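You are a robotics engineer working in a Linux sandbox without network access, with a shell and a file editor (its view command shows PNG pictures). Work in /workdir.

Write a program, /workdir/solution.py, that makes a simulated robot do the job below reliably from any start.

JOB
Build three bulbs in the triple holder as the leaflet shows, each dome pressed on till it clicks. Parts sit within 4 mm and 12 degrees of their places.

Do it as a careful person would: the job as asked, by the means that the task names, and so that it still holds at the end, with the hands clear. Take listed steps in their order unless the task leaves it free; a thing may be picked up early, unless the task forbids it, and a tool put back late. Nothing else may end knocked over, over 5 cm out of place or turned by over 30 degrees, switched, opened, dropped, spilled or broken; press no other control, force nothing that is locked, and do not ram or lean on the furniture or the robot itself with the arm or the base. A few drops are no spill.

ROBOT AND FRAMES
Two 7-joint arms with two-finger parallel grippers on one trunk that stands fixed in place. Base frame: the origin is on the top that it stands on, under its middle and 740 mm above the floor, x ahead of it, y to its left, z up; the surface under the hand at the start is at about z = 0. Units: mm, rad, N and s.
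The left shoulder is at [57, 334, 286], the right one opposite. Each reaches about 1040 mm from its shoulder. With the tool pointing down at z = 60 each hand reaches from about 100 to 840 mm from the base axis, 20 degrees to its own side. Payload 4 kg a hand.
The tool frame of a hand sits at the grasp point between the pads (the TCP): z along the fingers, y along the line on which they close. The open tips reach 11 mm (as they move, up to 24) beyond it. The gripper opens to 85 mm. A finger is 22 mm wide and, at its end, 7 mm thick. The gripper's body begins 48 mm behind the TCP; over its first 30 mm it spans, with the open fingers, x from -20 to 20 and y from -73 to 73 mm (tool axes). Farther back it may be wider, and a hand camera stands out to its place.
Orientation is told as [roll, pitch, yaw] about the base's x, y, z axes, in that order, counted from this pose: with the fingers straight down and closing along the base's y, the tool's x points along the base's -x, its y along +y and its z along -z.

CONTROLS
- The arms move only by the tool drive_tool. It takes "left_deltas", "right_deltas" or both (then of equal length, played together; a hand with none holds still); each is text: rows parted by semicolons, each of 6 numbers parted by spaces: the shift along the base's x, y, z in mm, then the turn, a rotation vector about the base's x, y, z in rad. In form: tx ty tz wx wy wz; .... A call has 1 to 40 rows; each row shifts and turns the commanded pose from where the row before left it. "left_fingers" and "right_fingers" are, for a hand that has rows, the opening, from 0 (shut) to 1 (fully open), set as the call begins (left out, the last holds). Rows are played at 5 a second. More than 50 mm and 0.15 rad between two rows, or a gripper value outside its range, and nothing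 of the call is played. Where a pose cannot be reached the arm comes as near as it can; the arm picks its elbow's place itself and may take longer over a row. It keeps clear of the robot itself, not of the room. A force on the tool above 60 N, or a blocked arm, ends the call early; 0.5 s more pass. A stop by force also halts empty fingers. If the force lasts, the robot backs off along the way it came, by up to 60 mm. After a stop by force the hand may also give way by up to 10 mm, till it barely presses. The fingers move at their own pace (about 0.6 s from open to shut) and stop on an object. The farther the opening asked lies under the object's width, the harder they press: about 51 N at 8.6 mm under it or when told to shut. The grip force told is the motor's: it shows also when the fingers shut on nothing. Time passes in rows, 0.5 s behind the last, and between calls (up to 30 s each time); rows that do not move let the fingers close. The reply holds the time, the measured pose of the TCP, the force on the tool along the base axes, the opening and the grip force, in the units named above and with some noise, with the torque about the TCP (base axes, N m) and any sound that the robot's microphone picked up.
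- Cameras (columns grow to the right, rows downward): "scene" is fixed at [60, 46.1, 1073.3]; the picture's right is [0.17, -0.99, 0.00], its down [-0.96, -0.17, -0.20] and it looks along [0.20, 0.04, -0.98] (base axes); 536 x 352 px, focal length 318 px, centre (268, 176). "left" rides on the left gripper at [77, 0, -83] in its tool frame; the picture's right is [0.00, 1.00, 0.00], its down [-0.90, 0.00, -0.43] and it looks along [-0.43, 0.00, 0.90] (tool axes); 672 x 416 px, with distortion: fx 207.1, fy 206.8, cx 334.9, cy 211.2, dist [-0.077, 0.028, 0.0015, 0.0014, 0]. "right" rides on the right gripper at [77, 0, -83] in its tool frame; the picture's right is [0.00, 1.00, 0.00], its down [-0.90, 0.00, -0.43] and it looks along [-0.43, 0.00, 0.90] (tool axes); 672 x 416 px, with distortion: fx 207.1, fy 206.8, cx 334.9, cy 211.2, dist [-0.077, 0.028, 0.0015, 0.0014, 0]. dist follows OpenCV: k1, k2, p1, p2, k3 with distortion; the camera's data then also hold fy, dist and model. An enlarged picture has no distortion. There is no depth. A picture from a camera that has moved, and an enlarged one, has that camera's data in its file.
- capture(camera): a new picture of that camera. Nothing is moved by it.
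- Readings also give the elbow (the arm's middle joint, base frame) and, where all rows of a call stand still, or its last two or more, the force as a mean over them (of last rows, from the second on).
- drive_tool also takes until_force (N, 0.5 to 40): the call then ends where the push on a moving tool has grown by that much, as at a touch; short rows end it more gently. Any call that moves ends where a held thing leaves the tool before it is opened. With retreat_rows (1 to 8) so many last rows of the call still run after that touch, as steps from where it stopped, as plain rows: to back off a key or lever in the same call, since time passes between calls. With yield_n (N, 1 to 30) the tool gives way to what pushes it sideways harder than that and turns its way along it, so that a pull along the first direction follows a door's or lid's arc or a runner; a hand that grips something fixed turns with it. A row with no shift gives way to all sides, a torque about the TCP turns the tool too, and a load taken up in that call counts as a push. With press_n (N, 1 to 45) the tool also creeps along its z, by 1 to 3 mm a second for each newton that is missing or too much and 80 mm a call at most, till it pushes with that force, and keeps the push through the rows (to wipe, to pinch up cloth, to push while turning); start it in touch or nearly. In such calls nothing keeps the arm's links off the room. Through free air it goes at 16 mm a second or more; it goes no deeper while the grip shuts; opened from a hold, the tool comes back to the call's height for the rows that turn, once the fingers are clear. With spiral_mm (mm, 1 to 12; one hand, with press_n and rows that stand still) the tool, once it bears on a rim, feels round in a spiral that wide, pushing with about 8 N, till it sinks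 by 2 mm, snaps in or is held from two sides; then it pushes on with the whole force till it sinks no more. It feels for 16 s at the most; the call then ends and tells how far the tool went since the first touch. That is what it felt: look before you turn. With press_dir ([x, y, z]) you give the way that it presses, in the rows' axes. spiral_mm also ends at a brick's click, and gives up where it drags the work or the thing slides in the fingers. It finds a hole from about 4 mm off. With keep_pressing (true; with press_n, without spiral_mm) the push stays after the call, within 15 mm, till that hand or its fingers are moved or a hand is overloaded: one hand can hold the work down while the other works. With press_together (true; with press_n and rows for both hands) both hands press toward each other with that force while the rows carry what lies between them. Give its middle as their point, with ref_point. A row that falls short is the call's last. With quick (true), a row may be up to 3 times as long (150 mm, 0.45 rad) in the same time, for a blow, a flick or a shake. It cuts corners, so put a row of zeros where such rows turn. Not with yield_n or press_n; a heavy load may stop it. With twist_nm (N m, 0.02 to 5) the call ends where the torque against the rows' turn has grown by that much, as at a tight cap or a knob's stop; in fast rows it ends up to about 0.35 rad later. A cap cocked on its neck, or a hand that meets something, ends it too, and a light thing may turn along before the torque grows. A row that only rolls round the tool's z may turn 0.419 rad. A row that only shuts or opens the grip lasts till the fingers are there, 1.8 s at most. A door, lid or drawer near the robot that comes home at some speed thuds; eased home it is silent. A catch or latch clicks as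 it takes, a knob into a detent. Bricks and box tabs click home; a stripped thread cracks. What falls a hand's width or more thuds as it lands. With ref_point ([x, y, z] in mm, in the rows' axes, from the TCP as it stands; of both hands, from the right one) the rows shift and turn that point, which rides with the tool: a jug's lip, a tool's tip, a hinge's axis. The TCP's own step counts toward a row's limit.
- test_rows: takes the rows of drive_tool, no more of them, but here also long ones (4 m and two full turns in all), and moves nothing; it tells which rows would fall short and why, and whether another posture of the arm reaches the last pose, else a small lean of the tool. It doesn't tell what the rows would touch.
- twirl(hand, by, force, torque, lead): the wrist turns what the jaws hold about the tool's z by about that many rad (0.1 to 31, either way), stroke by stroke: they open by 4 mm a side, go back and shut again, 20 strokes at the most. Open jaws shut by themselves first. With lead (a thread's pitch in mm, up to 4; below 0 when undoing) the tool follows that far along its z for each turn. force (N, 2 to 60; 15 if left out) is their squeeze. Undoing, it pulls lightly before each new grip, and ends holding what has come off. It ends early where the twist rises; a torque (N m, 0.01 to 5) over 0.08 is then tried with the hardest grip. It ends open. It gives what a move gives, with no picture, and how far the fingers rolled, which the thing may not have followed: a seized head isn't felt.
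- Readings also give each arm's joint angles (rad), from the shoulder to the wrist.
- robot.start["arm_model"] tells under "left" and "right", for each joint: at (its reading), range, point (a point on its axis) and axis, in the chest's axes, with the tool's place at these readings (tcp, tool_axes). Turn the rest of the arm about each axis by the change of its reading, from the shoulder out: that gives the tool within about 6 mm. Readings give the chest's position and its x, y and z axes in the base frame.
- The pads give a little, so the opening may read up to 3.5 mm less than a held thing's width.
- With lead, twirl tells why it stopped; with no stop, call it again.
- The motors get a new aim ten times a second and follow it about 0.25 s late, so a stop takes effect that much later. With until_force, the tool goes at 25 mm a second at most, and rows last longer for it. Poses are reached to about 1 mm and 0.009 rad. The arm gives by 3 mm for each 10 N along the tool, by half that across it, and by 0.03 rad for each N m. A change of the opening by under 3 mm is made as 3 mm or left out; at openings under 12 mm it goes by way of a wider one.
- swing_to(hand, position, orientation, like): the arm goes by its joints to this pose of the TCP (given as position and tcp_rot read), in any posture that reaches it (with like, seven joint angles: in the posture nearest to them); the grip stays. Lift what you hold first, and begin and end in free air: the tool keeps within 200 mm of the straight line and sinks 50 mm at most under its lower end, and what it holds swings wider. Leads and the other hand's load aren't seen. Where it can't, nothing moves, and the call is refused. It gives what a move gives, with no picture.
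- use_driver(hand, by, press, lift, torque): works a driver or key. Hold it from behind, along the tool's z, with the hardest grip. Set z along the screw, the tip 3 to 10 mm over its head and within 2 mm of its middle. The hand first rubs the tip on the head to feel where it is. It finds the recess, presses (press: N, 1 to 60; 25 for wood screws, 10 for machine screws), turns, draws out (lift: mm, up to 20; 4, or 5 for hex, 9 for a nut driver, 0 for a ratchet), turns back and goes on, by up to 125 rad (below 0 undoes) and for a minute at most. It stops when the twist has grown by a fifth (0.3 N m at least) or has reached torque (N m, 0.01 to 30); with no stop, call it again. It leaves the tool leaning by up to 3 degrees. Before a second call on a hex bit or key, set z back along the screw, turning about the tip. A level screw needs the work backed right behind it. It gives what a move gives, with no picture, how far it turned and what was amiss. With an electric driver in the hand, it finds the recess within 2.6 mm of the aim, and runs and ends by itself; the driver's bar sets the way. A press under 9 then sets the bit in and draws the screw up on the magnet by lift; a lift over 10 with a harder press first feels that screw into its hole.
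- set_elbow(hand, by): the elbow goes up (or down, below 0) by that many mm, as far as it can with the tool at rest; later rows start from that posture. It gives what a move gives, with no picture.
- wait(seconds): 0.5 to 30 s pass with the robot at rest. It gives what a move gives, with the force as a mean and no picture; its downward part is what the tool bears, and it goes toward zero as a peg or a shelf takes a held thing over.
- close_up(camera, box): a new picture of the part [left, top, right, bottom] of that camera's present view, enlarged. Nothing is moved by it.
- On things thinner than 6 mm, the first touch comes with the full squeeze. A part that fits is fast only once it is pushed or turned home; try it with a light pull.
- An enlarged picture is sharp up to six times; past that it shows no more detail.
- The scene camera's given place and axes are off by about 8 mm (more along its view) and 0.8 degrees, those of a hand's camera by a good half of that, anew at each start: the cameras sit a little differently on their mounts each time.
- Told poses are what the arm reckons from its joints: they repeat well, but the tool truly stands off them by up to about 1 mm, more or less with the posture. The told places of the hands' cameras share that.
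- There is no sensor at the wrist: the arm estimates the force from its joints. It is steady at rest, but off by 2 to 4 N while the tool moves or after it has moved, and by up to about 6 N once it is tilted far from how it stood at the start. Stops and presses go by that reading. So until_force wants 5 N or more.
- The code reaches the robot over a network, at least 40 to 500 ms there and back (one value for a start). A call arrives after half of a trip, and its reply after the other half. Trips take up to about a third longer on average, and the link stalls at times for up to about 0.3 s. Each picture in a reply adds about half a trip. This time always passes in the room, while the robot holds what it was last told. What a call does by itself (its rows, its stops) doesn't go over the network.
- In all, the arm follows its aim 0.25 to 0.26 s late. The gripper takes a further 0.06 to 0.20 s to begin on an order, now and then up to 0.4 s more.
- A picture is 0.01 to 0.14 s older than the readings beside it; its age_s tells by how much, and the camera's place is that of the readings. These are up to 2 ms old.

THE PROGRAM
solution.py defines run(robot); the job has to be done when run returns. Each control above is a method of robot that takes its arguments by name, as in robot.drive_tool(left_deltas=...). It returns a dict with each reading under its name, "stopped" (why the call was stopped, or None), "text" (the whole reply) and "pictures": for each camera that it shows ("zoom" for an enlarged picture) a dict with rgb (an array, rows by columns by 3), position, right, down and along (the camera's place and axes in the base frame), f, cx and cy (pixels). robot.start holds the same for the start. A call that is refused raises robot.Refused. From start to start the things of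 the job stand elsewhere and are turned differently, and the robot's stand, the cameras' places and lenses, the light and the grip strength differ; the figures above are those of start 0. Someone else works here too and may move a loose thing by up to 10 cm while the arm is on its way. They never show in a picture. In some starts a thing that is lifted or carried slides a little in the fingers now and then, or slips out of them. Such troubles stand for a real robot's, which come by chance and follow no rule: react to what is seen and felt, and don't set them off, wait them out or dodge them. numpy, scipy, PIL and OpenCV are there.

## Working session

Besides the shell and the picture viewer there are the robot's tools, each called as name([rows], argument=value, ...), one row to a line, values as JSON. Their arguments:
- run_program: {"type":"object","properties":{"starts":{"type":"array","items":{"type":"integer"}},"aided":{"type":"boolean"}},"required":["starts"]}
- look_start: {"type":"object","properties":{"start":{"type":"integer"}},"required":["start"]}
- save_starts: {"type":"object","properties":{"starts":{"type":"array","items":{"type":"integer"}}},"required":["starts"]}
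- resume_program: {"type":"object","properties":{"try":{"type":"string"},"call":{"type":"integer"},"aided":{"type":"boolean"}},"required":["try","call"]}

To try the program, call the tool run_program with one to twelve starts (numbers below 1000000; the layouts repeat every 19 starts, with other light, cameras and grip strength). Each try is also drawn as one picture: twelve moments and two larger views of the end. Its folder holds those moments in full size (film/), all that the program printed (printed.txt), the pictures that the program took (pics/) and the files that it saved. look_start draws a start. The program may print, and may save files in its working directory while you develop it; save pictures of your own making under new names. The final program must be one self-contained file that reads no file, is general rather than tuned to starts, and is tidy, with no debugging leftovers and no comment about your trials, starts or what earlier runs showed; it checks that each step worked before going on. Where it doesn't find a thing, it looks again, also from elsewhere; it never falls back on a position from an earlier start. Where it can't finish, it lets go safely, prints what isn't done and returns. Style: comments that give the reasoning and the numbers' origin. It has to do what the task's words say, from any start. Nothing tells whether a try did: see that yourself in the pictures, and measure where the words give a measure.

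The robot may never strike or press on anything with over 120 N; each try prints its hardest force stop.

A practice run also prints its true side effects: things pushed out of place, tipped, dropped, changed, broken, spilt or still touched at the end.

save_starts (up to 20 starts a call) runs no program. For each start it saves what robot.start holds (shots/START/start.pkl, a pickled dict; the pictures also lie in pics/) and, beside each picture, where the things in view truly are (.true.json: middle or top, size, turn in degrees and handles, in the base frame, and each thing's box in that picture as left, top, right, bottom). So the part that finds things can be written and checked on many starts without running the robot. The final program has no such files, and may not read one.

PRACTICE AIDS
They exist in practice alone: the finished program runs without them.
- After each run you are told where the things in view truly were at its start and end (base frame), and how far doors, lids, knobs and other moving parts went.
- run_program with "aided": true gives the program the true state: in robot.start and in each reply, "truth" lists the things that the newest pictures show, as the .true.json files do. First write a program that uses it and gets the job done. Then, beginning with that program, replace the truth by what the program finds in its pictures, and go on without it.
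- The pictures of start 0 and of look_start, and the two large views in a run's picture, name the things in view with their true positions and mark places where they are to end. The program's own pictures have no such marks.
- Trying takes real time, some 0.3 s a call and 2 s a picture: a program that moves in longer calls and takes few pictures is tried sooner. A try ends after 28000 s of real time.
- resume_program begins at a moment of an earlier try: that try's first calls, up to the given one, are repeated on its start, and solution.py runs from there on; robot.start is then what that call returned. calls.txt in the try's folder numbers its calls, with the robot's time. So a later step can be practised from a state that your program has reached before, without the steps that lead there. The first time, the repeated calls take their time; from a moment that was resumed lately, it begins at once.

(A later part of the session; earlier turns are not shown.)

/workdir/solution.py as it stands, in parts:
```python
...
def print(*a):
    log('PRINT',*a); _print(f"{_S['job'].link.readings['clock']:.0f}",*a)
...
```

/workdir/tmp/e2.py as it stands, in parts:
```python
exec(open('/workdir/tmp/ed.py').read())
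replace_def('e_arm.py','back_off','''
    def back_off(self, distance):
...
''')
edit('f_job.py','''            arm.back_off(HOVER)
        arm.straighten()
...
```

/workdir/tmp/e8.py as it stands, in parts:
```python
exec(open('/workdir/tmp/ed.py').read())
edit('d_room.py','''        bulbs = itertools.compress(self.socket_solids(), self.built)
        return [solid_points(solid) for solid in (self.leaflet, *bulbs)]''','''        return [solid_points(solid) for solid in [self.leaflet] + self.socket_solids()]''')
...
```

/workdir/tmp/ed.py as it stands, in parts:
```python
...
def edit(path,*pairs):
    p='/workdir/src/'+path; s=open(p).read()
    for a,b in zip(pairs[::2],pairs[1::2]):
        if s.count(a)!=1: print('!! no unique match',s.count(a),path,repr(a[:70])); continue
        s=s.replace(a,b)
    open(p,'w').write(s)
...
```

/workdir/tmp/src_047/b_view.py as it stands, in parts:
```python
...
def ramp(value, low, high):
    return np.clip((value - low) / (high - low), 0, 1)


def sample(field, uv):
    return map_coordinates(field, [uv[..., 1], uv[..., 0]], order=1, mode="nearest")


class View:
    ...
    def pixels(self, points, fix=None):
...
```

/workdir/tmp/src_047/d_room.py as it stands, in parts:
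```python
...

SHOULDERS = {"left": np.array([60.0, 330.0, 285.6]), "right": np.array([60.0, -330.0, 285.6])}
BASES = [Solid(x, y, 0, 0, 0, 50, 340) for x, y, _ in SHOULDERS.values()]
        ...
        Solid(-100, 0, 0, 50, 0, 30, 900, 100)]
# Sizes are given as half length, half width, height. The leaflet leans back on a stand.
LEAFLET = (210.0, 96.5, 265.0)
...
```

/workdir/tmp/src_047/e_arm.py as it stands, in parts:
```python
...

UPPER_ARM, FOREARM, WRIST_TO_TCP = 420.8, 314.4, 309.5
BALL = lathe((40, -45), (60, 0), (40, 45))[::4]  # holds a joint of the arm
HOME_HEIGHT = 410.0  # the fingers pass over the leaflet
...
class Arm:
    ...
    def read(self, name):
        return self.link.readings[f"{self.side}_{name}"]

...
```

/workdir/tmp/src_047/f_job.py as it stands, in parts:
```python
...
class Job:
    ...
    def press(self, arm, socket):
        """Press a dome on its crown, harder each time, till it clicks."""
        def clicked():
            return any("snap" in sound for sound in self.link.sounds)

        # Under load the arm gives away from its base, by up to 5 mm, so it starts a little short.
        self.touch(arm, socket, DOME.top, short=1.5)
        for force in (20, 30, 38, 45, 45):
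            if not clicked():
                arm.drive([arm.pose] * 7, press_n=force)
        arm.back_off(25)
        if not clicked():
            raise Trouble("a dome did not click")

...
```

run_program(starts=[120,121,122,123,124,125,126,127,128,129,130,131])

```text
start 120: the program ran to its end; ended at 792 s after 501 calls; force stops 0; side effects: none; picture: runs/047_start120/film.png
truly, at the start (base frame, mm): bulb housing middle [299.0, 410.0, 35.0], turned -126.0 degrees; lamp driver middle [400.0, -300.0, 19.0], turned 17.0 degrees; diode plate middle [315.0, -526.0, 8.0], turned -169.0 degrees; bulb housing middle [47.0, 150.0, 35.0], turned -128.0 degrees; lamp driver middle [410.0, -226.0, 19.0], turned 5.0 degrees; diode plate middle [196.0, -166.0, 8.0], turned 41.0 degrees; bulb housing middle [165.0, 102.0, 35.0], turned -73.0 degrees; lamp driver middle [343.0, -393.0, 19.0], turned 14.0 degrees; diode plate middle [330.0, -264.0, 8.0], turned 117.0 degrees; bulb dome middle [111.0, -117.0, 16.0], turned -27.0 degrees; bulb dome middle [374.0, 183.0, 16.0], turned 17.0 degrees; bulb dome middle [406.0, -19.0, 16.0], turned 112.0 degrees; leaflet middle [588.0, -141.0, 133.0], turned -90.0 degrees; housing board middle [263.0, 271.0, 11.0], turned -95.0 degrees
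truly, at the end (base frame, mm): bulb housing middle [300.0, 15.0, 59.0], turned 90.0 degrees; diode plate middle [299.0, -165.0, 98.0], turned -79.0 degrees; bulb housing middle [300.0, -75.0, 59.0], turned -89.0 degrees; bulb housing middle [300.0, -165.0, 59.0], turned -89.0 degrees; bulb dome middle [300.0, -165.0, 104.0], turned 32.0 degrees; bulb dome middle [300.0, 15.0, 104.0], turned -14.0 degrees; bulb dome middle [300.0, -75.0, 104.0], turned 140.0 degrees; driver board block middle [250.0, -350.0, 9.0], turned -90.0 degrees
226 Trying again: a housing has moved.
781 All three bulbs are built.
filled [4, 4, 4] views 84 calls 331 cpu 53 wall 833

start 121: the program ran to its end; ended at 776 s after 489 calls; force stops 0; side effects: none; picture: runs/047_start121/film.png
truly, at the start (base frame, mm): bulb housing middle [352.0, 222.0, 35.0], turned 172.0 degrees; lamp driver middle [390.0, -178.0, 19.0], turned 48.0 degrees; diode plate middle [161.0, -212.0, 8.0], turned -27.0 degrees; bulb housing middle [425.0, -116.0, 35.0], turned 94.0 degrees; lamp driver middle [155.0, -92.0, 19.0], turned -45.0 degrees; diode plate middle [359.0, -340.0, 8.0], turned 0.0 degrees; bulb housing middle [159.0, -22.0, 35.0], turned -126.0 degrees; lamp driver middle [311.0, -426.0, 19.0], turned -110.0 degrees; diode plate middle [435.0, -310.0, 8.0], turned 2.0 degrees; bulb dome middle [388.0, 391.0, 16.0], turned -104.0 degrees; bulb dome middle [171.0, 101.0, 16.0], turned -132.0 degrees; bulb dome middle [346.0, 65.0, 16.0], turned -176.0 degrees; leaflet middle [627.0, -51.0, 133.0], turned -89.0 degrees; housing board middle [260.0, 170.0, 11.0], turned -90.0 degrees
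truly, at the end (base frame, mm): bulb housing middle [300.0, -35.0, 59.0], turned -91.0 degrees; bulb housing middle [300.0, -215.0, 59.0], turned 89.0 degrees; bulb housing middle [300.0, -125.0, 59.0], turned 90.0 degrees; bulb dome middle [300.0, -35.0, 104.0], turned -162.0 degrees; bulb dome middle [300.0, -125.0, 104.0], turned -161.0 degrees; bulb dome middle [300.0, -215.0, 104.0], turned 126.0 degrees; driver board block middle [250.0, -400.0, 9.0], turned -90.0 degrees
243 Trying again: a housing has moved.
262 Trying again: a housing has moved.
766 All three bulbs are built.
filled [4, 4, 4] views 88 calls 317 cpu 57 wall 820

start 122: the program ran to its end; ended at 874 s after 560 calls; force stops 0; side effects: none; picture: runs/047_start122/film.png
truly, at the start (base frame, mm): bulb housing middle [383.0, 158.0, 35.0], turned 59.0 degrees; diode plate middle [396.0, -325.0, 8.0], turned -152.0 degrees; bulb housing middle [444.0, 284.0, 35.0], turned -93.0 degrees; lamp driver middle [353.0, -249.0, 19.0], turned 119.0 degrees; diode plate middle [391.0, -447.0, 8.0], turned 30.0 degrees; bulb housing middle [139.0, -4.0, 35.0], turned -158.0 degrees; lamp driver middle [316.0, -409.0, 19.0], turned -47.0 degrees; diode plate middle [137.0, -248.0, 8.0], turned 70.0 degrees; bulb dome middle [68.0, 165.0, 16.0], turned -110.0 degrees; bulb dome middle [422.0, -214.0, 16.0], turned -139.0 degrees; bulb dome middle [537.0, 74.0, 16.0], turned 100.0 degrees; housing board middle [224.0, 62.0, 11.0], turned -114.0 degrees; leaflet middle [593.0, -264.0, 133.0], turned -87.0 degrees
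truly, at the end (base frame, mm): bulb housing middle [300.0, -174.0, 59.0], turned 90.0 degrees; bulb housing middle [300.0, -85.0, 59.0], turned -90.0 degrees; bulb housing middle [300.0, -265.0, 59.0], turned -89.0 degrees; bulb dome middle [300.0, -85.0, 104.0], turned -108.0 degrees; bulb dome middle [300.0, -265.0, 104.0], turned -170.0 degrees; bulb dome middle [300.0, -174.0, 104.0], turned 129.0 degrees; driver board block middle [250.0, -450.0, 9.0], turned -90.0 degrees
740 Trying again: a dome has moved.
867 All three bulbs are built.
filled [4, 4, 4] views 91 calls 374 cpu 54 wall 887

start 123: the program ran to its end; ended at 544 s after 411 calls; force stops 0; side effects: none; picture: runs/047_start123/film.png
truly, at the start (base frame, mm): bulb housing middle [237.0, -101.0, 35.0], turned 102.0 degrees; lamp driver middle [320.0, -354.0, 19.0], turned 143.0 degrees; diode plate middle [408.0, -460.0, 8.0], turned -122.0 degrees; bulb housing middle [378.0, -57.0, 35.0], turned 127.0 degrees; lamp driver middle [670.0, -245.0, 19.0], turned -144.0 degrees; diode plate middle [662.0, -100.0, 8.0], turned 66.0 degrees; bulb housing middle [333.0, 57.0, 35.0], turned -73.0 degrees; lamp driver middle [572.0, -134.0, 19.0], turned -77.0 degrees; diode plate middle [533.0, -522.0, 8.0], turned 105.0 degrees; bulb dome middle [310.0, -268.0, 16.0], turned 175.0 degrees; bulb dome middle [236.0, 94.0, 16.0], turned -118.0 degrees; bulb dome middle [119.0, 163.0, 16.0], turned -28.0 degrees; leaflet middle [492.0, 154.0, 133.0], turned -39.0 degrees; driver board block middle [495.0, -354.0, 9.0], turned -45.0 degrees
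truly, at the end (base frame, mm): bulb housing middle [336.0, -124.0, 59.0], turned 136.0 degrees; bulb housing middle [400.0, -187.0, 59.0], turned 136.0 degrees; bulb housing middle [272.0, -60.0, 59.0], turned -45.0 degrees; bulb dome middle [400.0, -187.0, 104.0], turned -172.0 degrees; bulb dome middle [336.0, -124.0, 104.0], turned -103.0 degrees; bulb dome middle [272.0, -60.0, 104.0], turned -42.0 degrees; leaflet middle [492.0, 154.0, 133.0], turned -39.0 degrees
538 All three bulbs are built.
filled [4, 4, 4] views 73 calls 271 cpu 39 wall 664

start 124: the program ran to its end; ended at 903 s after 586 calls; force stops 0; side effects: none; picture: runs/047_start124/film.png
truly, at the start (base frame, mm): bulb housing middle [82.0, 194.0, 35.0], turned 109.0 degrees; lamp driver middle [483.0, -364.0, 19.0], turned 2.0 degrees; diode plate middle [202.0, -134.0, 8.0], turned -142.0 degrees; bulb housing middle [346.0, 157.0, 35.0], turned 96.0 degrees; lamp driver middle [208.0, -485.0, 19.0], turned -18.0 degrees; diode plate middle [379.0, -453.0, 8.0], turned 53.0 degrees; bulb housing middle [233.0, 36.0, 35.0], turned -179.0 degrees; lamp driver middle [375.0, -295.0, 19.0], turned 60.0 degrees; diode plate middle [415.0, -203.0, 8.0], turned 152.0 degrees; bulb dome middle [509.0, 173.0, 16.0], turned 56.0 degrees; bulb dome middle [445.0, -2.0, 16.0], turned 179.0 degrees; bulb dome middle [362.0, 444.0, 16.0], turned -6.0 degrees; leaflet middle [603.0, -150.0, 133.0], turned -90.0 degrees; housing board middle [260.0, 220.0, 11.0], turned -90.0 degrees
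truly, at the end (base frame, mm): bulb housing middle [300.0, 15.0, 59.0], turned 90.0 degrees; diode plate middle [300.0, 14.0, 98.0], turned -141.0 degrees; bulb housing middle [300.0, -75.0, 59.0], turned -89.0 degrees; bulb housing middle [300.0, -165.0, 59.0], turned -89.0 degrees; bulb dome middle [300.0, -75.0, 104.0], turned 26.0 degrees; bulb dome middle [300.0, -165.0, 104.0], turned 149.0 degrees; bulb dome middle [300.0, 15.0, 104.0], turned -58.0 degrees; driver board block middle [250.0, -350.0, 9.0], turned -90.0 degrees
198 Trying again: a housing has moved.
898 All three bulbs are built.
filled [4, 4, 4] views 93 calls 393 cpu 59 wall 907

start 125: the program ran to its end; ended at 823 s after 490 calls; force stops 0; side effects: none; picture: runs/047_start125/film.png
truly, at the start (base frame, mm): bulb housing middle [461.0, 68.0, 35.0], turned 45.0 degrees; lamp driver middle [132.0, -217.0, 19.0], turned 21.0 degrees; diode plate middle [233.0, -109.0, 8.0], turned 174.0 degrees; bulb housing middle [96.0, 108.0, 35.0], turned 42.0 degrees; lamp driver middle [90.0, -139.0, 19.0], turned -95.0 degrees; diode plate middle [417.0, -230.0, 8.0], turned -16.0 degrees; bulb housing middle [197.0, -30.0, 35.0], turned -25.0 degrees; lamp driver middle [110.0, -92.0, 19.0], turned -6.0 degrees; diode plate middle [448.0, -101.0, 8.0], turned -95.0 degrees; bulb dome middle [355.0, 405.0, 16.0], turned 0.0 degrees; bulb dome middle [245.0, 524.0, 16.0], turned 157.0 degrees; bulb dome middle [533.0, 353.0, 16.0], turned -177.0 degrees; leaflet middle [623.0, 17.0, 133.0], turned -89.0 degrees; housing board middle [260.0, 320.0, 11.0], turned -90.0 degrees; driver board block middle [250.0, -250.0, 9.0], turned -90.0 degrees
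truly, at the end (base frame, mm): bulb housing middle [300.0, 25.0, 59.0], turned 91.0 degrees; bulb housing middle [300.0, 115.0, 59.0], turned -92.0 degrees; bulb housing middle [300.0, -65.0, 59.0], turned -90.0 degrees; bulb dome middle [300.0, 25.0, 104.0], turned -60.0 degrees; bulb dome middle [300.0, 115.0, 104.0], turned 59.0 degrees; bulb dome middle [300.0, -65.0, 104.0], turned 153.0 degrees; driver board block middle [250.0, -250.0, 9.0], turned -90.0 degrees
811 All three bulbs are built.
filled [4, 4, 4] views 81 calls 328 cpu 47 wall 810

start 126: the program ran to its end; ended at 569 s after 438 calls; force stops 0; side effects: none; picture: runs/047_start126/film.png
truly, at the start (base frame, mm): bulb housing middle [175.0, -48.0, 35.0], turned -160.0 degrees; lamp driver middle [220.0, -286.0, 19.0], turned 141.0 degrees; diode plate middle [431.0, -377.0, 8.0], turned -2.0 degrees; bulb housing middle [311.0, 193.0, 35.0], turned 71.0 degrees; lamp driver middle [367.0, -404.0, 19.0], turned -23.0 degrees; diode plate middle [96.0, -167.0, 8.0], turned 38.0 degrees; bulb housing middle [404.0, -228.0, 35.0], turned 6.0 degrees; lamp driver middle [454.0, -469.0, 19.0], turned 142.0 degrees; diode plate middle [331.0, -546.0, 8.0], turned 124.0 degrees; bulb dome middle [400.0, -125.0, 16.0], turned 4.0 degrees; bulb dome middle [509.0, 61.0, 16.0], turned 96.0 degrees; bulb dome middle [515.0, 216.0, 16.0], turned 55.0 degrees; leaflet middle [587.0, -282.0, 133.0], turned -88.0 degrees; housing board middle [275.0, 140.0, 11.0], turned -69.0 degrees; driver board block middle [250.0, -450.0, 9.0], turned -90.0 degrees
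truly, at the end (base frame, mm): bulb housing middle [300.0, -175.0, 59.0], turned 91.0 degrees; bulb housing middle [300.0, -85.0, 59.0], turned 89.0 degrees; diode plate middle [300.0, -84.0, 98.0], turned 68.0 degrees; bulb housing middle [300.0, -265.0, 59.0], turned 91.0 degrees; bulb dome middle [300.0, -265.0, 104.0], turned 4.0 degrees; bulb dome middle [300.0, -175.0, 104.0], turned 66.0 degrees; bulb dome middle [300.0, -85.0, 104.0], turned 25.0 degrees; driver board block middle [250.0, -450.0, 9.0], turned -90.0 degrees
558 All three bulbs are built.
filled [4, 4, 4] views 77 calls 288 cpu 41 wall 616

start 127: the program ran to its end; ended at 665 s after 474 calls; force stops 0; side effects: none; picture: runs/047_start127/film.png
truly, at the start (base frame, mm): bulb housing middle [454.0, 59.0, 35.0], turned -58.0 degrees; lamp driver middle [377.0, -226.0, 19.0], turned -164.0 degrees; diode plate middle [393.0, -145.0, 8.0], turned -159.0 degrees; bulb housing middle [160.0, -19.0, 35.0], turned 135.0 degrees; lamp driver middle [377.0, -285.0, 19.0], turned 157.0 degrees; diode plate middle [366.0, -531.0, 8.0], turned -52.0 degrees; bulb housing middle [175.0, 214.0, 35.0], turned -25.0 degrees; lamp driver middle [373.0, -464.0, 19.0], turned 143.0 degrees; diode plate middle [179.0, -383.0, 8.0], turned -101.0 degrees; bulb dome middle [139.0, -175.0, 16.0], turned -163.0 degrees; bulb dome middle [567.0, 119.0, 16.0], turned 75.0 degrees; bulb dome middle [348.0, 150.0, 16.0], turned 173.0 degrees; leaflet middle [577.0, -224.0, 133.0], turned -85.0 degrees; housing board middle [260.0, 120.0, 11.0], turned -90.0 degrees; driver board block middle [250.0, -450.0, 9.0], turned -90.0 degrees
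truly, at the end (base frame, mm): bulb housing middle [300.0, -175.0, 59.0], turned -90.0 degrees; bulb housing middle [300.0, -264.0, 59.0], turned 91.0 degrees; bulb housing middle [300.0, -85.0, 59.0], turned -88.0 degrees; bulb dome middle [300.0, -264.0, 104.0], turned -157.0 degrees; bulb dome middle [300.0, -175.0, 104.0], turned 71.0 degrees; bulb dome middle [300.0, -85.0, 104.0], turned 139.0 degrees; driver board block middle [250.0, -450.0, 9.0], turned -90.0 degrees
659 All three bulbs are built.
filled [4, 4, 4] views 81 calls 316 cpu 47 wall 737

start 128: the program ran to its end; ended at 707 s after 490 calls; force stops 0; side effects: none; picture: runs/047_start128/film.png
truly, at the start (base frame, mm): bulb housing middle [70.0, 99.0, 35.0], turned 46.0 degrees; lamp driver middle [188.0, -351.0, 19.0], turned -140.0 degrees; diode plate middle [395.0, -304.0, 8.0], turned -15.0 degrees; bulb housing middle [181.0, -129.0, 35.0], turned 149.0 degrees; lamp driver middle [356.0, -452.0, 19.0], turned -46.0 degrees; diode plate middle [397.0, -186.0, 8.0], turned -93.0 degrees; bulb housing middle [411.0, -105.0, 35.0], turned -148.0 degrees; lamp driver middle [349.0, -510.0, 19.0], turned 76.0 degrees; diode plate middle [360.0, -394.0, 8.0], turned 78.0 degrees; bulb dome middle [377.0, 178.0, 16.0], turned 46.0 degrees; bulb dome middle [432.0, -15.0, 16.0], turned -160.0 degrees; bulb dome middle [105.0, -26.0, 16.0], turned 175.0 degrees; leaflet middle [616.0, -174.0, 133.0], turned -93.0 degrees; housing board middle [260.0, 120.0, 11.0], turned -90.0 degrees; driver board block middle [250.0, -450.0, 9.0], turned -90.0 degrees
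truly, at the end (base frame, mm): bulb housing middle [300.0, -85.0, 59.0], turned -91.0 degrees; bulb housing middle [300.0, -264.0, 59.0], turned 89.0 degrees; bulb housing middle [300.0, -175.0, 59.0], turned -90.0 degrees; bulb dome middle [300.0, -85.0, 104.0], turned 26.0 degrees; bulb dome middle [300.0, -175.0, 104.0], turned -160.0 degrees; bulb dome middle [300.0, -264.0, 104.0], turned 177.0 degrees; driver board block middle [250.0, -450.0, 9.0], turned -90.0 degrees
695 All three bulbs are built.
filled [4, 4, 4] views 80 calls 329 cpu 52 wall 790

start 129: the program ran to its end; ended at 844 s after 561 calls; force stops 0; side effects: none; picture: runs/047_start129/film.png
truly, at the start (base frame, mm): bulb housing middle [135.0, -18.0, 35.0], turned -171.0 degrees; lamp driver middle [147.0, -269.0, 19.0], turned -168.0 degrees; diode plate middle [142.0, -205.0, 8.0], turned 121.0 degrees; bulb housing middle [142.0, -120.0, 35.0], turned 139.0 degrees; lamp driver middle [61.0, -256.0, 19.0], turned 34.0 degrees; diode plate middle [344.0, -424.0, 8.0], turned -149.0 degrees; bulb housing middle [189.0, 74.0, 35.0], turned -55.0 degrees; diode plate middle [376.0, -272.0, 8.0], turned 85.0 degrees; bulb dome middle [371.0, -189.0, 16.0], turned -91.0 degrees; bulb dome middle [435.0, 201.0, 16.0], turned 161.0 degrees; bulb dome middle [358.0, 68.0, 16.0], turned -166.0 degrees; leaflet middle [542.0, -157.0, 133.0], turned -86.0 degrees; driver board block middle [200.0, -450.0, 9.0], turned -90.0 degrees
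truly, at the end (base frame, mm): bulb housing middle [250.0, -175.0, 59.0], turned -88.0 degrees; diode plate middle [250.0, -85.0, 98.0], turned 74.0 degrees; bulb housing middle [250.0, -264.0, 59.0], turned 90.0 degrees; bulb housing middle [250.0, -85.0, 59.0], turned -90.0 degrees; bulb dome middle [250.0, -264.0, 104.0], turned -92.0 degrees; bulb dome middle [250.0, -85.0, 104.0], turned 100.0 degrees; bulb dome middle [250.0, -175.0, 104.0], turned 165.0 degrees; driver board block middle [200.0, -450.0, 9.0], turned -90.0 degrees
838 All three bulbs are built.
filled [4, 4, 4] views 89 calls 375 cpu 58 wall 848

start 130: the program ran to its end; ended at 847 s after 522 calls; force stops 0; side effects: none; picture: runs/047_start130/film.png
truly, at the start (base frame, mm): bulb housing middle [175.0, 264.0, 35.0], turned 69.0 degrees; lamp driver middle [89.0, -603.0, 19.0], turned 39.0 degrees; diode plate middle [270.0, -552.0, 8.0], turned -164.0 degrees; bulb housing middle [324.0, -36.0, 35.0], turned -17.0 degrees; lamp driver middle [272.0, -453.0, 19.0], turned 44.0 degrees; diode plate middle [328.0, -478.0, 8.0], turned -171.0 degrees; bulb housing middle [22.0, -152.0, 35.0], turned -121.0 degrees; lamp driver middle [350.0, -331.0, 19.0], turned 41.0 degrees; diode plate middle [380.0, -645.0, 8.0], turned -5.0 degrees; bulb dome middle [383.0, 59.0, 16.0], turned 153.0 degrees; bulb dome middle [282.0, 292.0, 16.0], turned 146.0 degrees; bulb dome middle [304.0, 192.0, 16.0], turned 86.0 degrees; leaflet middle [573.0, -227.0, 133.0], turned -90.0 degrees; housing board middle [210.0, 70.0, 11.0], turned -90.0 degrees
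truly, at the end (base frame, mm): bulb housing middle [250.0, -135.0, 59.0], turned 91.0 degrees; bulb housing middle [250.0, -225.0, 59.0], turned -90.0 degrees; bulb housing middle [250.0, -315.0, 59.0], turned -90.0 degrees; bulb dome middle [250.0, -315.0, 104.0], turned 122.0 degrees; bulb dome middle [250.0, -135.0, 104.0], turned 86.0 degrees; bulb dome middle [250.0, -225.0, 104.0], turned 57.0 degrees; driver board block middle [200.0, -500.0, 9.0], turned -90.0 degrees
836 All three bulbs are built.
filled [4, 4, 4] views 86 calls 350 cpu 56 wall 861

start 131: the program ran to its end; ended at 1025 s after 614 calls; force stops 0; side effects: none; picture: runs/047_start131/film.png
truly, at the start (base frame, mm): bulb housing middle [36.0, 201.0, 35.0], turned 115.0 degrees; lamp driver middle [322.0, -222.0, 19.0], turned -77.0 degrees; diode plate middle [19.0, -221.0, 8.0], turned -104.0 degrees; bulb housing middle [370.0, 158.0, 35.0], turned 13.0 degrees; lamp driver middle [344.0, -172.0, 19.0], turned -153.0 degrees; diode plate middle [391.0, -459.0, 8.0], turned 9.0 degrees; bulb housing middle [170.0, -198.0, 35.0], turned -65.0 degrees; lamp driver middle [297.0, -402.0, 19.0], turned 166.0 degrees; bulb dome middle [111.0, -5.0, 16.0], turned 178.0 degrees; bulb dome middle [130.0, -84.0, 16.0], turned -91.0 degrees; bulb dome middle [346.0, 17.0, 16.0], turned -126.0 degrees; leaflet middle [505.0, -174.0, 133.0], turned -90.0 degrees; housing board middle [210.0, 170.0, 11.0], turned -90.0 degrees
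truly, at the end (base frame, mm): bulb housing middle [250.0, -35.0, 59.0], turned 92.0 degrees; diode plate middle [250.0, -215.0, 98.0], turned -120.0 degrees; bulb housing middle [250.0, -125.0, 59.0], turned -90.0 degrees; bulb housing middle [250.0, -215.0, 59.0], turned -90.0 degrees; bulb dome middle [250.0, -125.0, 104.0], turned 178.0 degrees; bulb dome middle [250.0, -215.0, 104.0], turned -26.0 degrees; bulb dome middle [250.0, -35.0, 104.0], turned -125.0 degrees; driver board block middle [200.0, -400.0, 9.0], turned -90.0 degrees
881 Trying again: a dome has moved.
1014 All three bulbs are built.
filled [4, 4, 4] views 93 calls 419 cpu 65 wall 986
```

```bash
cd /workdir; cat src/a_geom.py src/b_view.py; ./build.sh final; python -m pyflakes solution.py; awk 'length>120' solution.py | head; grep -niE "start [0-9]|run [0-9]|trial|debug|earlier|TODO|practice" solution.py
```

```text
"""Build three LED bulbs in the triple holder, in the leaflet's order.

The hand cameras map the bench and are calibrated on the holder. Then the three housings,
the three drivers, the three diode plates and the three domes go in, one by one: look at the
part, take it, measure it in the hand together with its seat, lower it till it touches, let
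go and look at the result. Each dome is pressed on its crown till the click is heard.

Units are mm, rad and N. A pose is a 4 x 4 matrix in the base frame unless stated otherwise.
"""
import itertools
from collections import Counter, namedtuple
from contextlib import suppress
from dataclasses import dataclass
from functools import cached_property

import cv2
import numpy as np
from scipy.ndimage import gaussian_filter1d, map_coordinates
from scipy.spatial.transform import Rotation

DEG = np.pi / 180


class Trouble(Exception):
    """A step did not go as planned; the job looks again and tries anew."""


# A picture that shows nothing of a thing can make a fit fail outright, which calls for the same.
SETBACKS = (Trouble, ValueError, IndexError, cv2.error)


# ---------------------------------------------------------------------------------------------
# Geometry
# ---------------------------------------------------------------------------------------------

def shift(x=0.0, y=0.0, z=0.0):
    pose = np.eye(4)
    pose[:3, 3] = x, y, z
    return pose


def turn(x=0.0, y=0.0, z=0.0):
    """The pose that turns by a rotation vector."""
    pose = np.eye(4)
    pose[:3, :3] = cv2.Rodrigues(np.array([x, y, z], float))[0]
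    return pose


def turn_between(start, end):
    """The rotation vector, in base axes, that takes one pose's axes to the other's."""
    return Rotation.from_matrix(end[:3, :3] @ start[:3, :3].T).as_rotvec()


def apply(pose, points):
    return np.asarray(points, float) @ pose[:3, :3].T + pose[:3, 3]


def wrap(angle, period=2 * np.pi):
    return (angle + period / 2) % period - period / 2


def bearing(vector):
    return np.arctan2(vector[1], vector[0])


def apart(a, b):
    """The distance between two points as seen from above."""
    return np.hypot(a[0] - b[0], a[1] - b[1])


def ring(radius, z, count=32):
    angles = np.arange(count) * 2 * np.pi / count
    return np.c_[radius * np.cos(angles), radius * np.sin(angles), np.full(count, float(z))]


def lathe(*profile):
    """The points of a round body, from (radius, z) pairs."""
    return np.vstack([ring(radius, z) for radius, z in profile])


def frame(x0, x1, y0, y1, z):
    """The corners of a level rectangle and the middles of its sides."""
    x, y = (x0 + x1) / 2, (y0 + y1) / 2
    return np.c_[[x0, x, x1, x1, x1, x, x0, x0], [y0, y0, y0, y, y1, y1, y1, y], np.full(8, z)]


def block(half_x, half_y, *heights):
    return np.vstack([frame(-half_x, half_x, -half_y, half_y, float(z)) for z in heights])


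def loft(first, last, count):
    """Loops of points, evenly spaced from one loop to another."""
    return np.vstack([first + (last - first) * t for t in np.linspace(0, 1, count)])


# ---------------------------------------------------------------------------------------------
# The hand
# ---------------------------------------------------------------------------------------------

FULL_GAP = 85.0
CAMERA = np.array([77.0, 0.0, -83.0])   # in the tool frame
DOWN = np.diag([1.0, -1.0, -1.0, 1.0])  # fingers down, camera toward the base's x


def tool_pose(point, heading, lean=0.0):
    """The tool at a point, its camera toward `heading`, its body leaning from the camera."""
    return shift(*point) @ turn(z=heading) @ turn(y=-lean) @ DOWN


def tip_reach(gap):
    """How far the fingertips stand beyond the TCP: they swing on links of 57 mm."""
    return np.sqrt(57.15 ** 2 - (gap / 2 - 5.35) ** 2) - 32.4


def finger_pieces(gap):
    """The fingers and the palm as convex pieces, in the tool frame."""
    tip, pad = tip_reach(gap), gap / 2
    # A finger is 22 x 7 at its end, 14 thick from 7 behind it, and 38 long; its links then
    # spread out to the knuckles.
    end, back, root = (frame(-11, 11, pad, pad + thick, tip - behind)
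                       for thick, behind in ((7, 0), (14, 7), (15, 38)))
    finger = np.vstack([end, loft(back, root, 4)])
    links = loft(frame(-14, 14, pad, pad + 26, tip - 40), frame(-20, 20, 10, 76, -75), 4)
    links = np.vstack([links, frame(-20, 20, 10, 76, -105)])
    palm = loft(frame(-25, 25, -35, 35, -48), frame(-38, 38, -38, 38, -110), 4)
    return [finger, links, finger * [1, -1, 1], links * [1, -1, 1], palm]


def hand_points(gap):
    """Points all over the hand, its camera and the wrist, in the tool frame."""
    wrist = loft(ring(47, -115, 12), ring(47, -355, 12), 9)
    camera = loft(frame(55, 104, -24, 24, -62), frame(40, 104, -24, 24, -125), 4)
    housing = loft(frame(30, 80, -48, 48, -150), frame(30, 80, -48, 48, -195), 2)
    return np.vstack(finger_pieces(gap) + [wrist, camera, housing])


# ---------------------------------------------------------------------------------------------
# Pictures
# ---------------------------------------------------------------------------------------------

TABLE_HUE = np.array([0.36, -0.11])  # log(G/R) and log(R/B) of the green top in neutral light


def hues(rgb):
    """log(G/R) and log(R/B): unlike brightness they stay put in the hand's shadow."""
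    logs = np.log(rgb + 5)
    return np.stack([logs[..., 1] - logs[..., 0], logs[..., 0] - logs[..., 2]], -1)


def colour_cast(picture):
    """A camera's colour cast, from how it shows the green top."""
    rgb = cv2.GaussianBlur(picture["rgb"].astype(np.float32), (0, 0), 1)
    hue = hues(rgb)
    green = (hue[..., 0] > 0.22) & (rgb[..., 1] > 50)
    return np.median(hue[green], 0) - TABLE_HUE if green.sum() > 2000 else np.zeros(2)


def ramp(value, low, high):
    return np.clip((value - low) / (high - low), 0, 1)


def sample(field, uv):
    return map_coordinates(field, [uv[..., 1], uv[..., 0]], order=1, mode="nearest")


class View:
    """A picture of a hand camera, with its colours sorted and the robot masked out."""

    def __init__(self, picture, arm):
        self.picture, self.arm, self.tool = picture, arm, arm.pose
        self.rgb = picture["rgb"].astype(np.float32)
        smooth = cv2.GaussianBlur(self.rgb, (0, 0), 0.7)
        hue = hues(smooth) - arm.cast
        green, warm = hue[..., 0], hue[..., 1]
        self.light = smooth.mean(-1)
        # Each ramp lies midway between two materials, as (green, warm): white (0, 0.05),
        # top (0.36, -0.11), wood (-0.25, 0.6), yellow (-0.15, 1.4), red (-1.0, 1.2).
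        self.green = ramp(green, 0.10, 0.26) * ramp(self.light, 12, 24)
        self.wood = ramp(warm, 0.25, 0.45) * ramp(-green, 0.05, 0.15)
        self.white = (ramp(green, 0.28, 0.08) * ramp(warm, 0.5, 0.2) * ramp(-green, 0.25, 0.1)
                      * ramp(self.light, 25, 55))
        # Wood in deep shadow is as warm as yellow is, so the darker a pixel, the more it must show.
        self.yellow = ramp(green + warm - 9 / (self.light + 1), 0.3, 0.65) * ramp(green, 0.3, 0.15)
        self.red = ramp(-green, 0.2, 0.6)
        # Bright for wood, dark for the top and the sockets, and linear, so edges stay in place.
        self.ruddy = (self.rgb[..., 0] - 0.6 * self.rgb[..., 1]) / 40
        self.fingers = self.cover([apply(self.tool, piece) for piece in finger_pieces(arm.gap)], grow=2)
        self.robot = self.fingers | self.cover(arm.link.robot_pieces(arm), grow=2)

    @cached_property
    def cheeks(self):
        """The yellow, filled in over the grey core that parts a driver's two cheeks."""
        middle = self.hit(np.array(self.light.shape[::-1]) / 2, 30)
        width = max(int(9 * self.scale(middle)) | 1, 3)
        joined = cv2.morphologyEx((self.yellow > 0.3).astype(np.uint8), cv2.MORPH_CLOSE, np.ones((width, width)))
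        filled = np.zeros(joined.shape, np.float32)
        for contour in cv2.findContours(joined, cv2.RETR_EXTERNAL, cv2.CHAIN_APPROX_SIMPLE)[0]:
            left, top, across, down = cv2.boundingRect(contour)
            if max(across, down) < 4 * width:
                peak = self.yellow[top:top + down, left:left + across].max()
                cv2.fillConvexPoly(filled, cv2.convexHull(contour), float(peak))
        return filled

    def camera(self, fix=None):
        """The camera's place and axes; `fix` is its shift and turn on the mount."""
        fix = self.arm.fix if fix is None else fix
        axes = np.array([self.picture[name] for name in ("right", "down", "along")])
        return self.picture["position"] + fix[:3] @ axes, turn(*fix[3:6])[:3, :3] @ axes

    def depth(self, points):
        place, axes = self.camera()
        return (np.asarray(points, float) - place) @ axes[2]

    def scale(self, point):
        """Pixels to the millimetre at a point."""
        return self.picture["f"] / max(self.depth(point), 20)

    def pixels(self, points, fix=None):
        picture = self.picture
        place, axes = self.camera(fix)
        local = (np.asarray(points, float) - place) @ axes.T
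        # Points beside or behind the lens are kept far outside the picture, on their side.
        depth = np.maximum(local[..., 2], np.hypot(local[..., 0], local[..., 1]) / 3 + 1e-6)
        x, y = local[..., 0] / depth, local[..., 1] / depth
        if "dist" in picture:
            k1, k2, p1, p2, _ = picture["dist"]
            r2 = x * x + y * y
            gain = 1 + k1 * r2 + k2 * r2 * r2
            x, y = (x * gain + 2 * p1 * x * y + p2 * (r2 + 2 * x * x),
                    y * gain + 2 * p2 * x * y + p1 * (r2 + 2 * y * y))
        # The centre is counted from the picture's corner, array indices from a pixel's middle.
        return np.stack([picture["f"] * x + picture["cx"] - 0.5,
                         picture.get("fy", picture["f"]) * y + picture["cy"] - 0.5], -1)

    def hit(self, uv, z):
        """Where the ray through a pixel meets the level z."""
        picture = self.picture
        lens = np.array([[picture["f"], 0, picture["cx"] - 0.5],
                         [0, picture.get("fy", picture["f"]), picture["cy"] - 0.5], [0, 0, 1]])
        flat = cv2.undistortPoints(np.array([[uv]], float), lens,
                                   np.asarray(picture.get("dist", np.zeros(5)), float))[0, 0]
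        place, axes = self.camera()
        ray = np.r_[flat, 1] @ axes
        return place + ray * (z - place[2]) / min(ray[2], -1e-3)

    def steepness(self, points):
        """The cosine of the angle between the sight line to a point and the vertical."""
        sight = self.camera()[0] - np.asarray(points, float)
        return sight[..., 2] / np.linalg.norm(sight, axis=-1)

    def cover(self, pieces, grow=0):
        """The mask of the pixels that these convex pieces take up."""
        mask = np.zeros(self.light.shape, np.uint8)
        for piece in pieces:
            front = piece[self.depth(piece) > 5]
            if len(front) > 2:
                cv2.fillConvexPoly(mask, cv2.convexHull(self.pixels(front).round().astype(np.int32)), 1)
        return cv2.dilate(mask, np.ones((2 * grow + 1,) * 2, np.uint8)) > 0

    def shows(self, uv, hidden=None):
        """Which of these pixels lie in the picture and are not masked."""
        height, width = self.light.shape
        u, v = uv[..., 0].round().astype(int), uv[..., 1].round().astype(int)
        within = (u > 1) & (u < width - 2) & (v > 1) & (v < height - 2)
        hidden = self.robot if hidden is None else hidden
        return within & ~hidden[v.clip(0, height - 1), u.clip(0, width - 1)]
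python3.13: No module named pyflakes
```

```bash
cd /workdir && cat > tmp/e3.py <<'EOF'
exec(open('/workdir/tmp/ed.py').read())
edit('a_geom.py',
'''FULL_GAP = 85.0
''','''# The opening, the camera's place and the fingers' ends are as the robot's description gives them;
# the rest of the hand is as the cameras show it, rounded up by a few millimetres.
FULL_GAP = 85.0
''')
edit('b_view.py','''def ramp(value, low, high):
''','''def ramp(value, low, high):
    """A soft threshold: 0 at `low`, 1 at `high`."""
''','''def sample(field, uv):
''','''def sample(field, uv):
    """A field's values between its pixels."""
''')
edit('d_room.py','''SHOULDERS = {"left"''','''# Where each arm's first two axes cross, by the robot's arm model.
SHOULDERS = {"left"''',
'''# Sizes are given as half length, half width, height. The leaflet leans back on a stand.''',
'''# Sizes as measured on the things: half length, half width, height. The leaflet leans back on a stand.''')
edit('e_arm.py','''UPPER_ARM, FOREARM, WRIST_TO_TCP = 420.8, 314.4, 309.5
''','''UPPER_ARM, FOREARM, WRIST_TO_TCP = 420.8, 314.4, 309.5  # between the joints of the robot's arm model
''')
edit('f_job.py','''        for force in (20, 30, 38, 45, 45):
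''','''        # A push fit takes 5 to 45 N; no more is used than this one needs.
        for force in (20, 30, 38, 45, 45):
''')
EOF
python tmp/e3.py; ./build.sh final; cat > tmp/unused.py <<'EOF'
import ast,re,collections
s=open('/workdir/solution.py').read(); t=ast.parse(s)
uses=collections.Counter()
for n in ast.walk(t):
    if isinstance(n,ast.Name) and isinstance(n.ctx,ast.Load): uses[n.id]+=1
    if isinstance(n,ast.Attribute) and isinstance(n.ctx,ast.Load): uses[n.attr]+=1
    if isinstance(n,ast.Constant) and isinstance(n.value,str): uses[n.value]+=1
for n in ast.walk(t):
    names=[]
    if isinstance(n,(ast.FunctionDef,ast.ClassDef)): names=[n.name]
    if isinstance(n,ast.Name) and isinstance(n.ctx,ast.Store): names=[n.id]
    if isinstance(n,ast.Attribute) and isinstance(n.ctx,ast.Store): names=[n.attr]
    if isinstance(n,ast.alias): names=[n.asname or n.name]
    for k in names:
        if not uses[k] and not k.startswith('_') and k!='run': print('unused',k,n.lineno)
for f in ast.walk(t):
    if isinstance(f,ast.FunctionDef):
        L={n.id for n in ast.walk(f) if isinstance(n,ast.Name) and isinstance(n.ctx,ast.Load)}
        for a in [a.arg for a in f.args.args]+[n.id for n in ast.walk(f) if isinstance(n,ast.Name) and isinstance(n.ctx,ast.Store)]:
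            if a not in L and a not in('self','_'): print('local unused',f.name,a)
EOF
python tmp/unused.py; wc -l solution.py; awk 'length>120' solution.py; grep -nE "open\(|pickle|truth|print\(" solution.py
```

```text
2052 solution.py
2020:                print(f"Trying again: {trouble}.")
2029:                print(f"The {arm.side} hand could not be cleared away: {trouble}.")
2046:        print("All three bulbs are built.")
2048:        print(f"Stopped: {trouble}. Not fitted: {job.remainder()}.")
2052:        print(f"The hands are not clear: {trouble}.")
```

```bash
cd /workdir && rm -rf tmp/src_048 && cp -r src tmp/src_048 && md5sum solution.py
```

```text
eebe9364cb99e06ba5b580be3096ba05  solution.py
```

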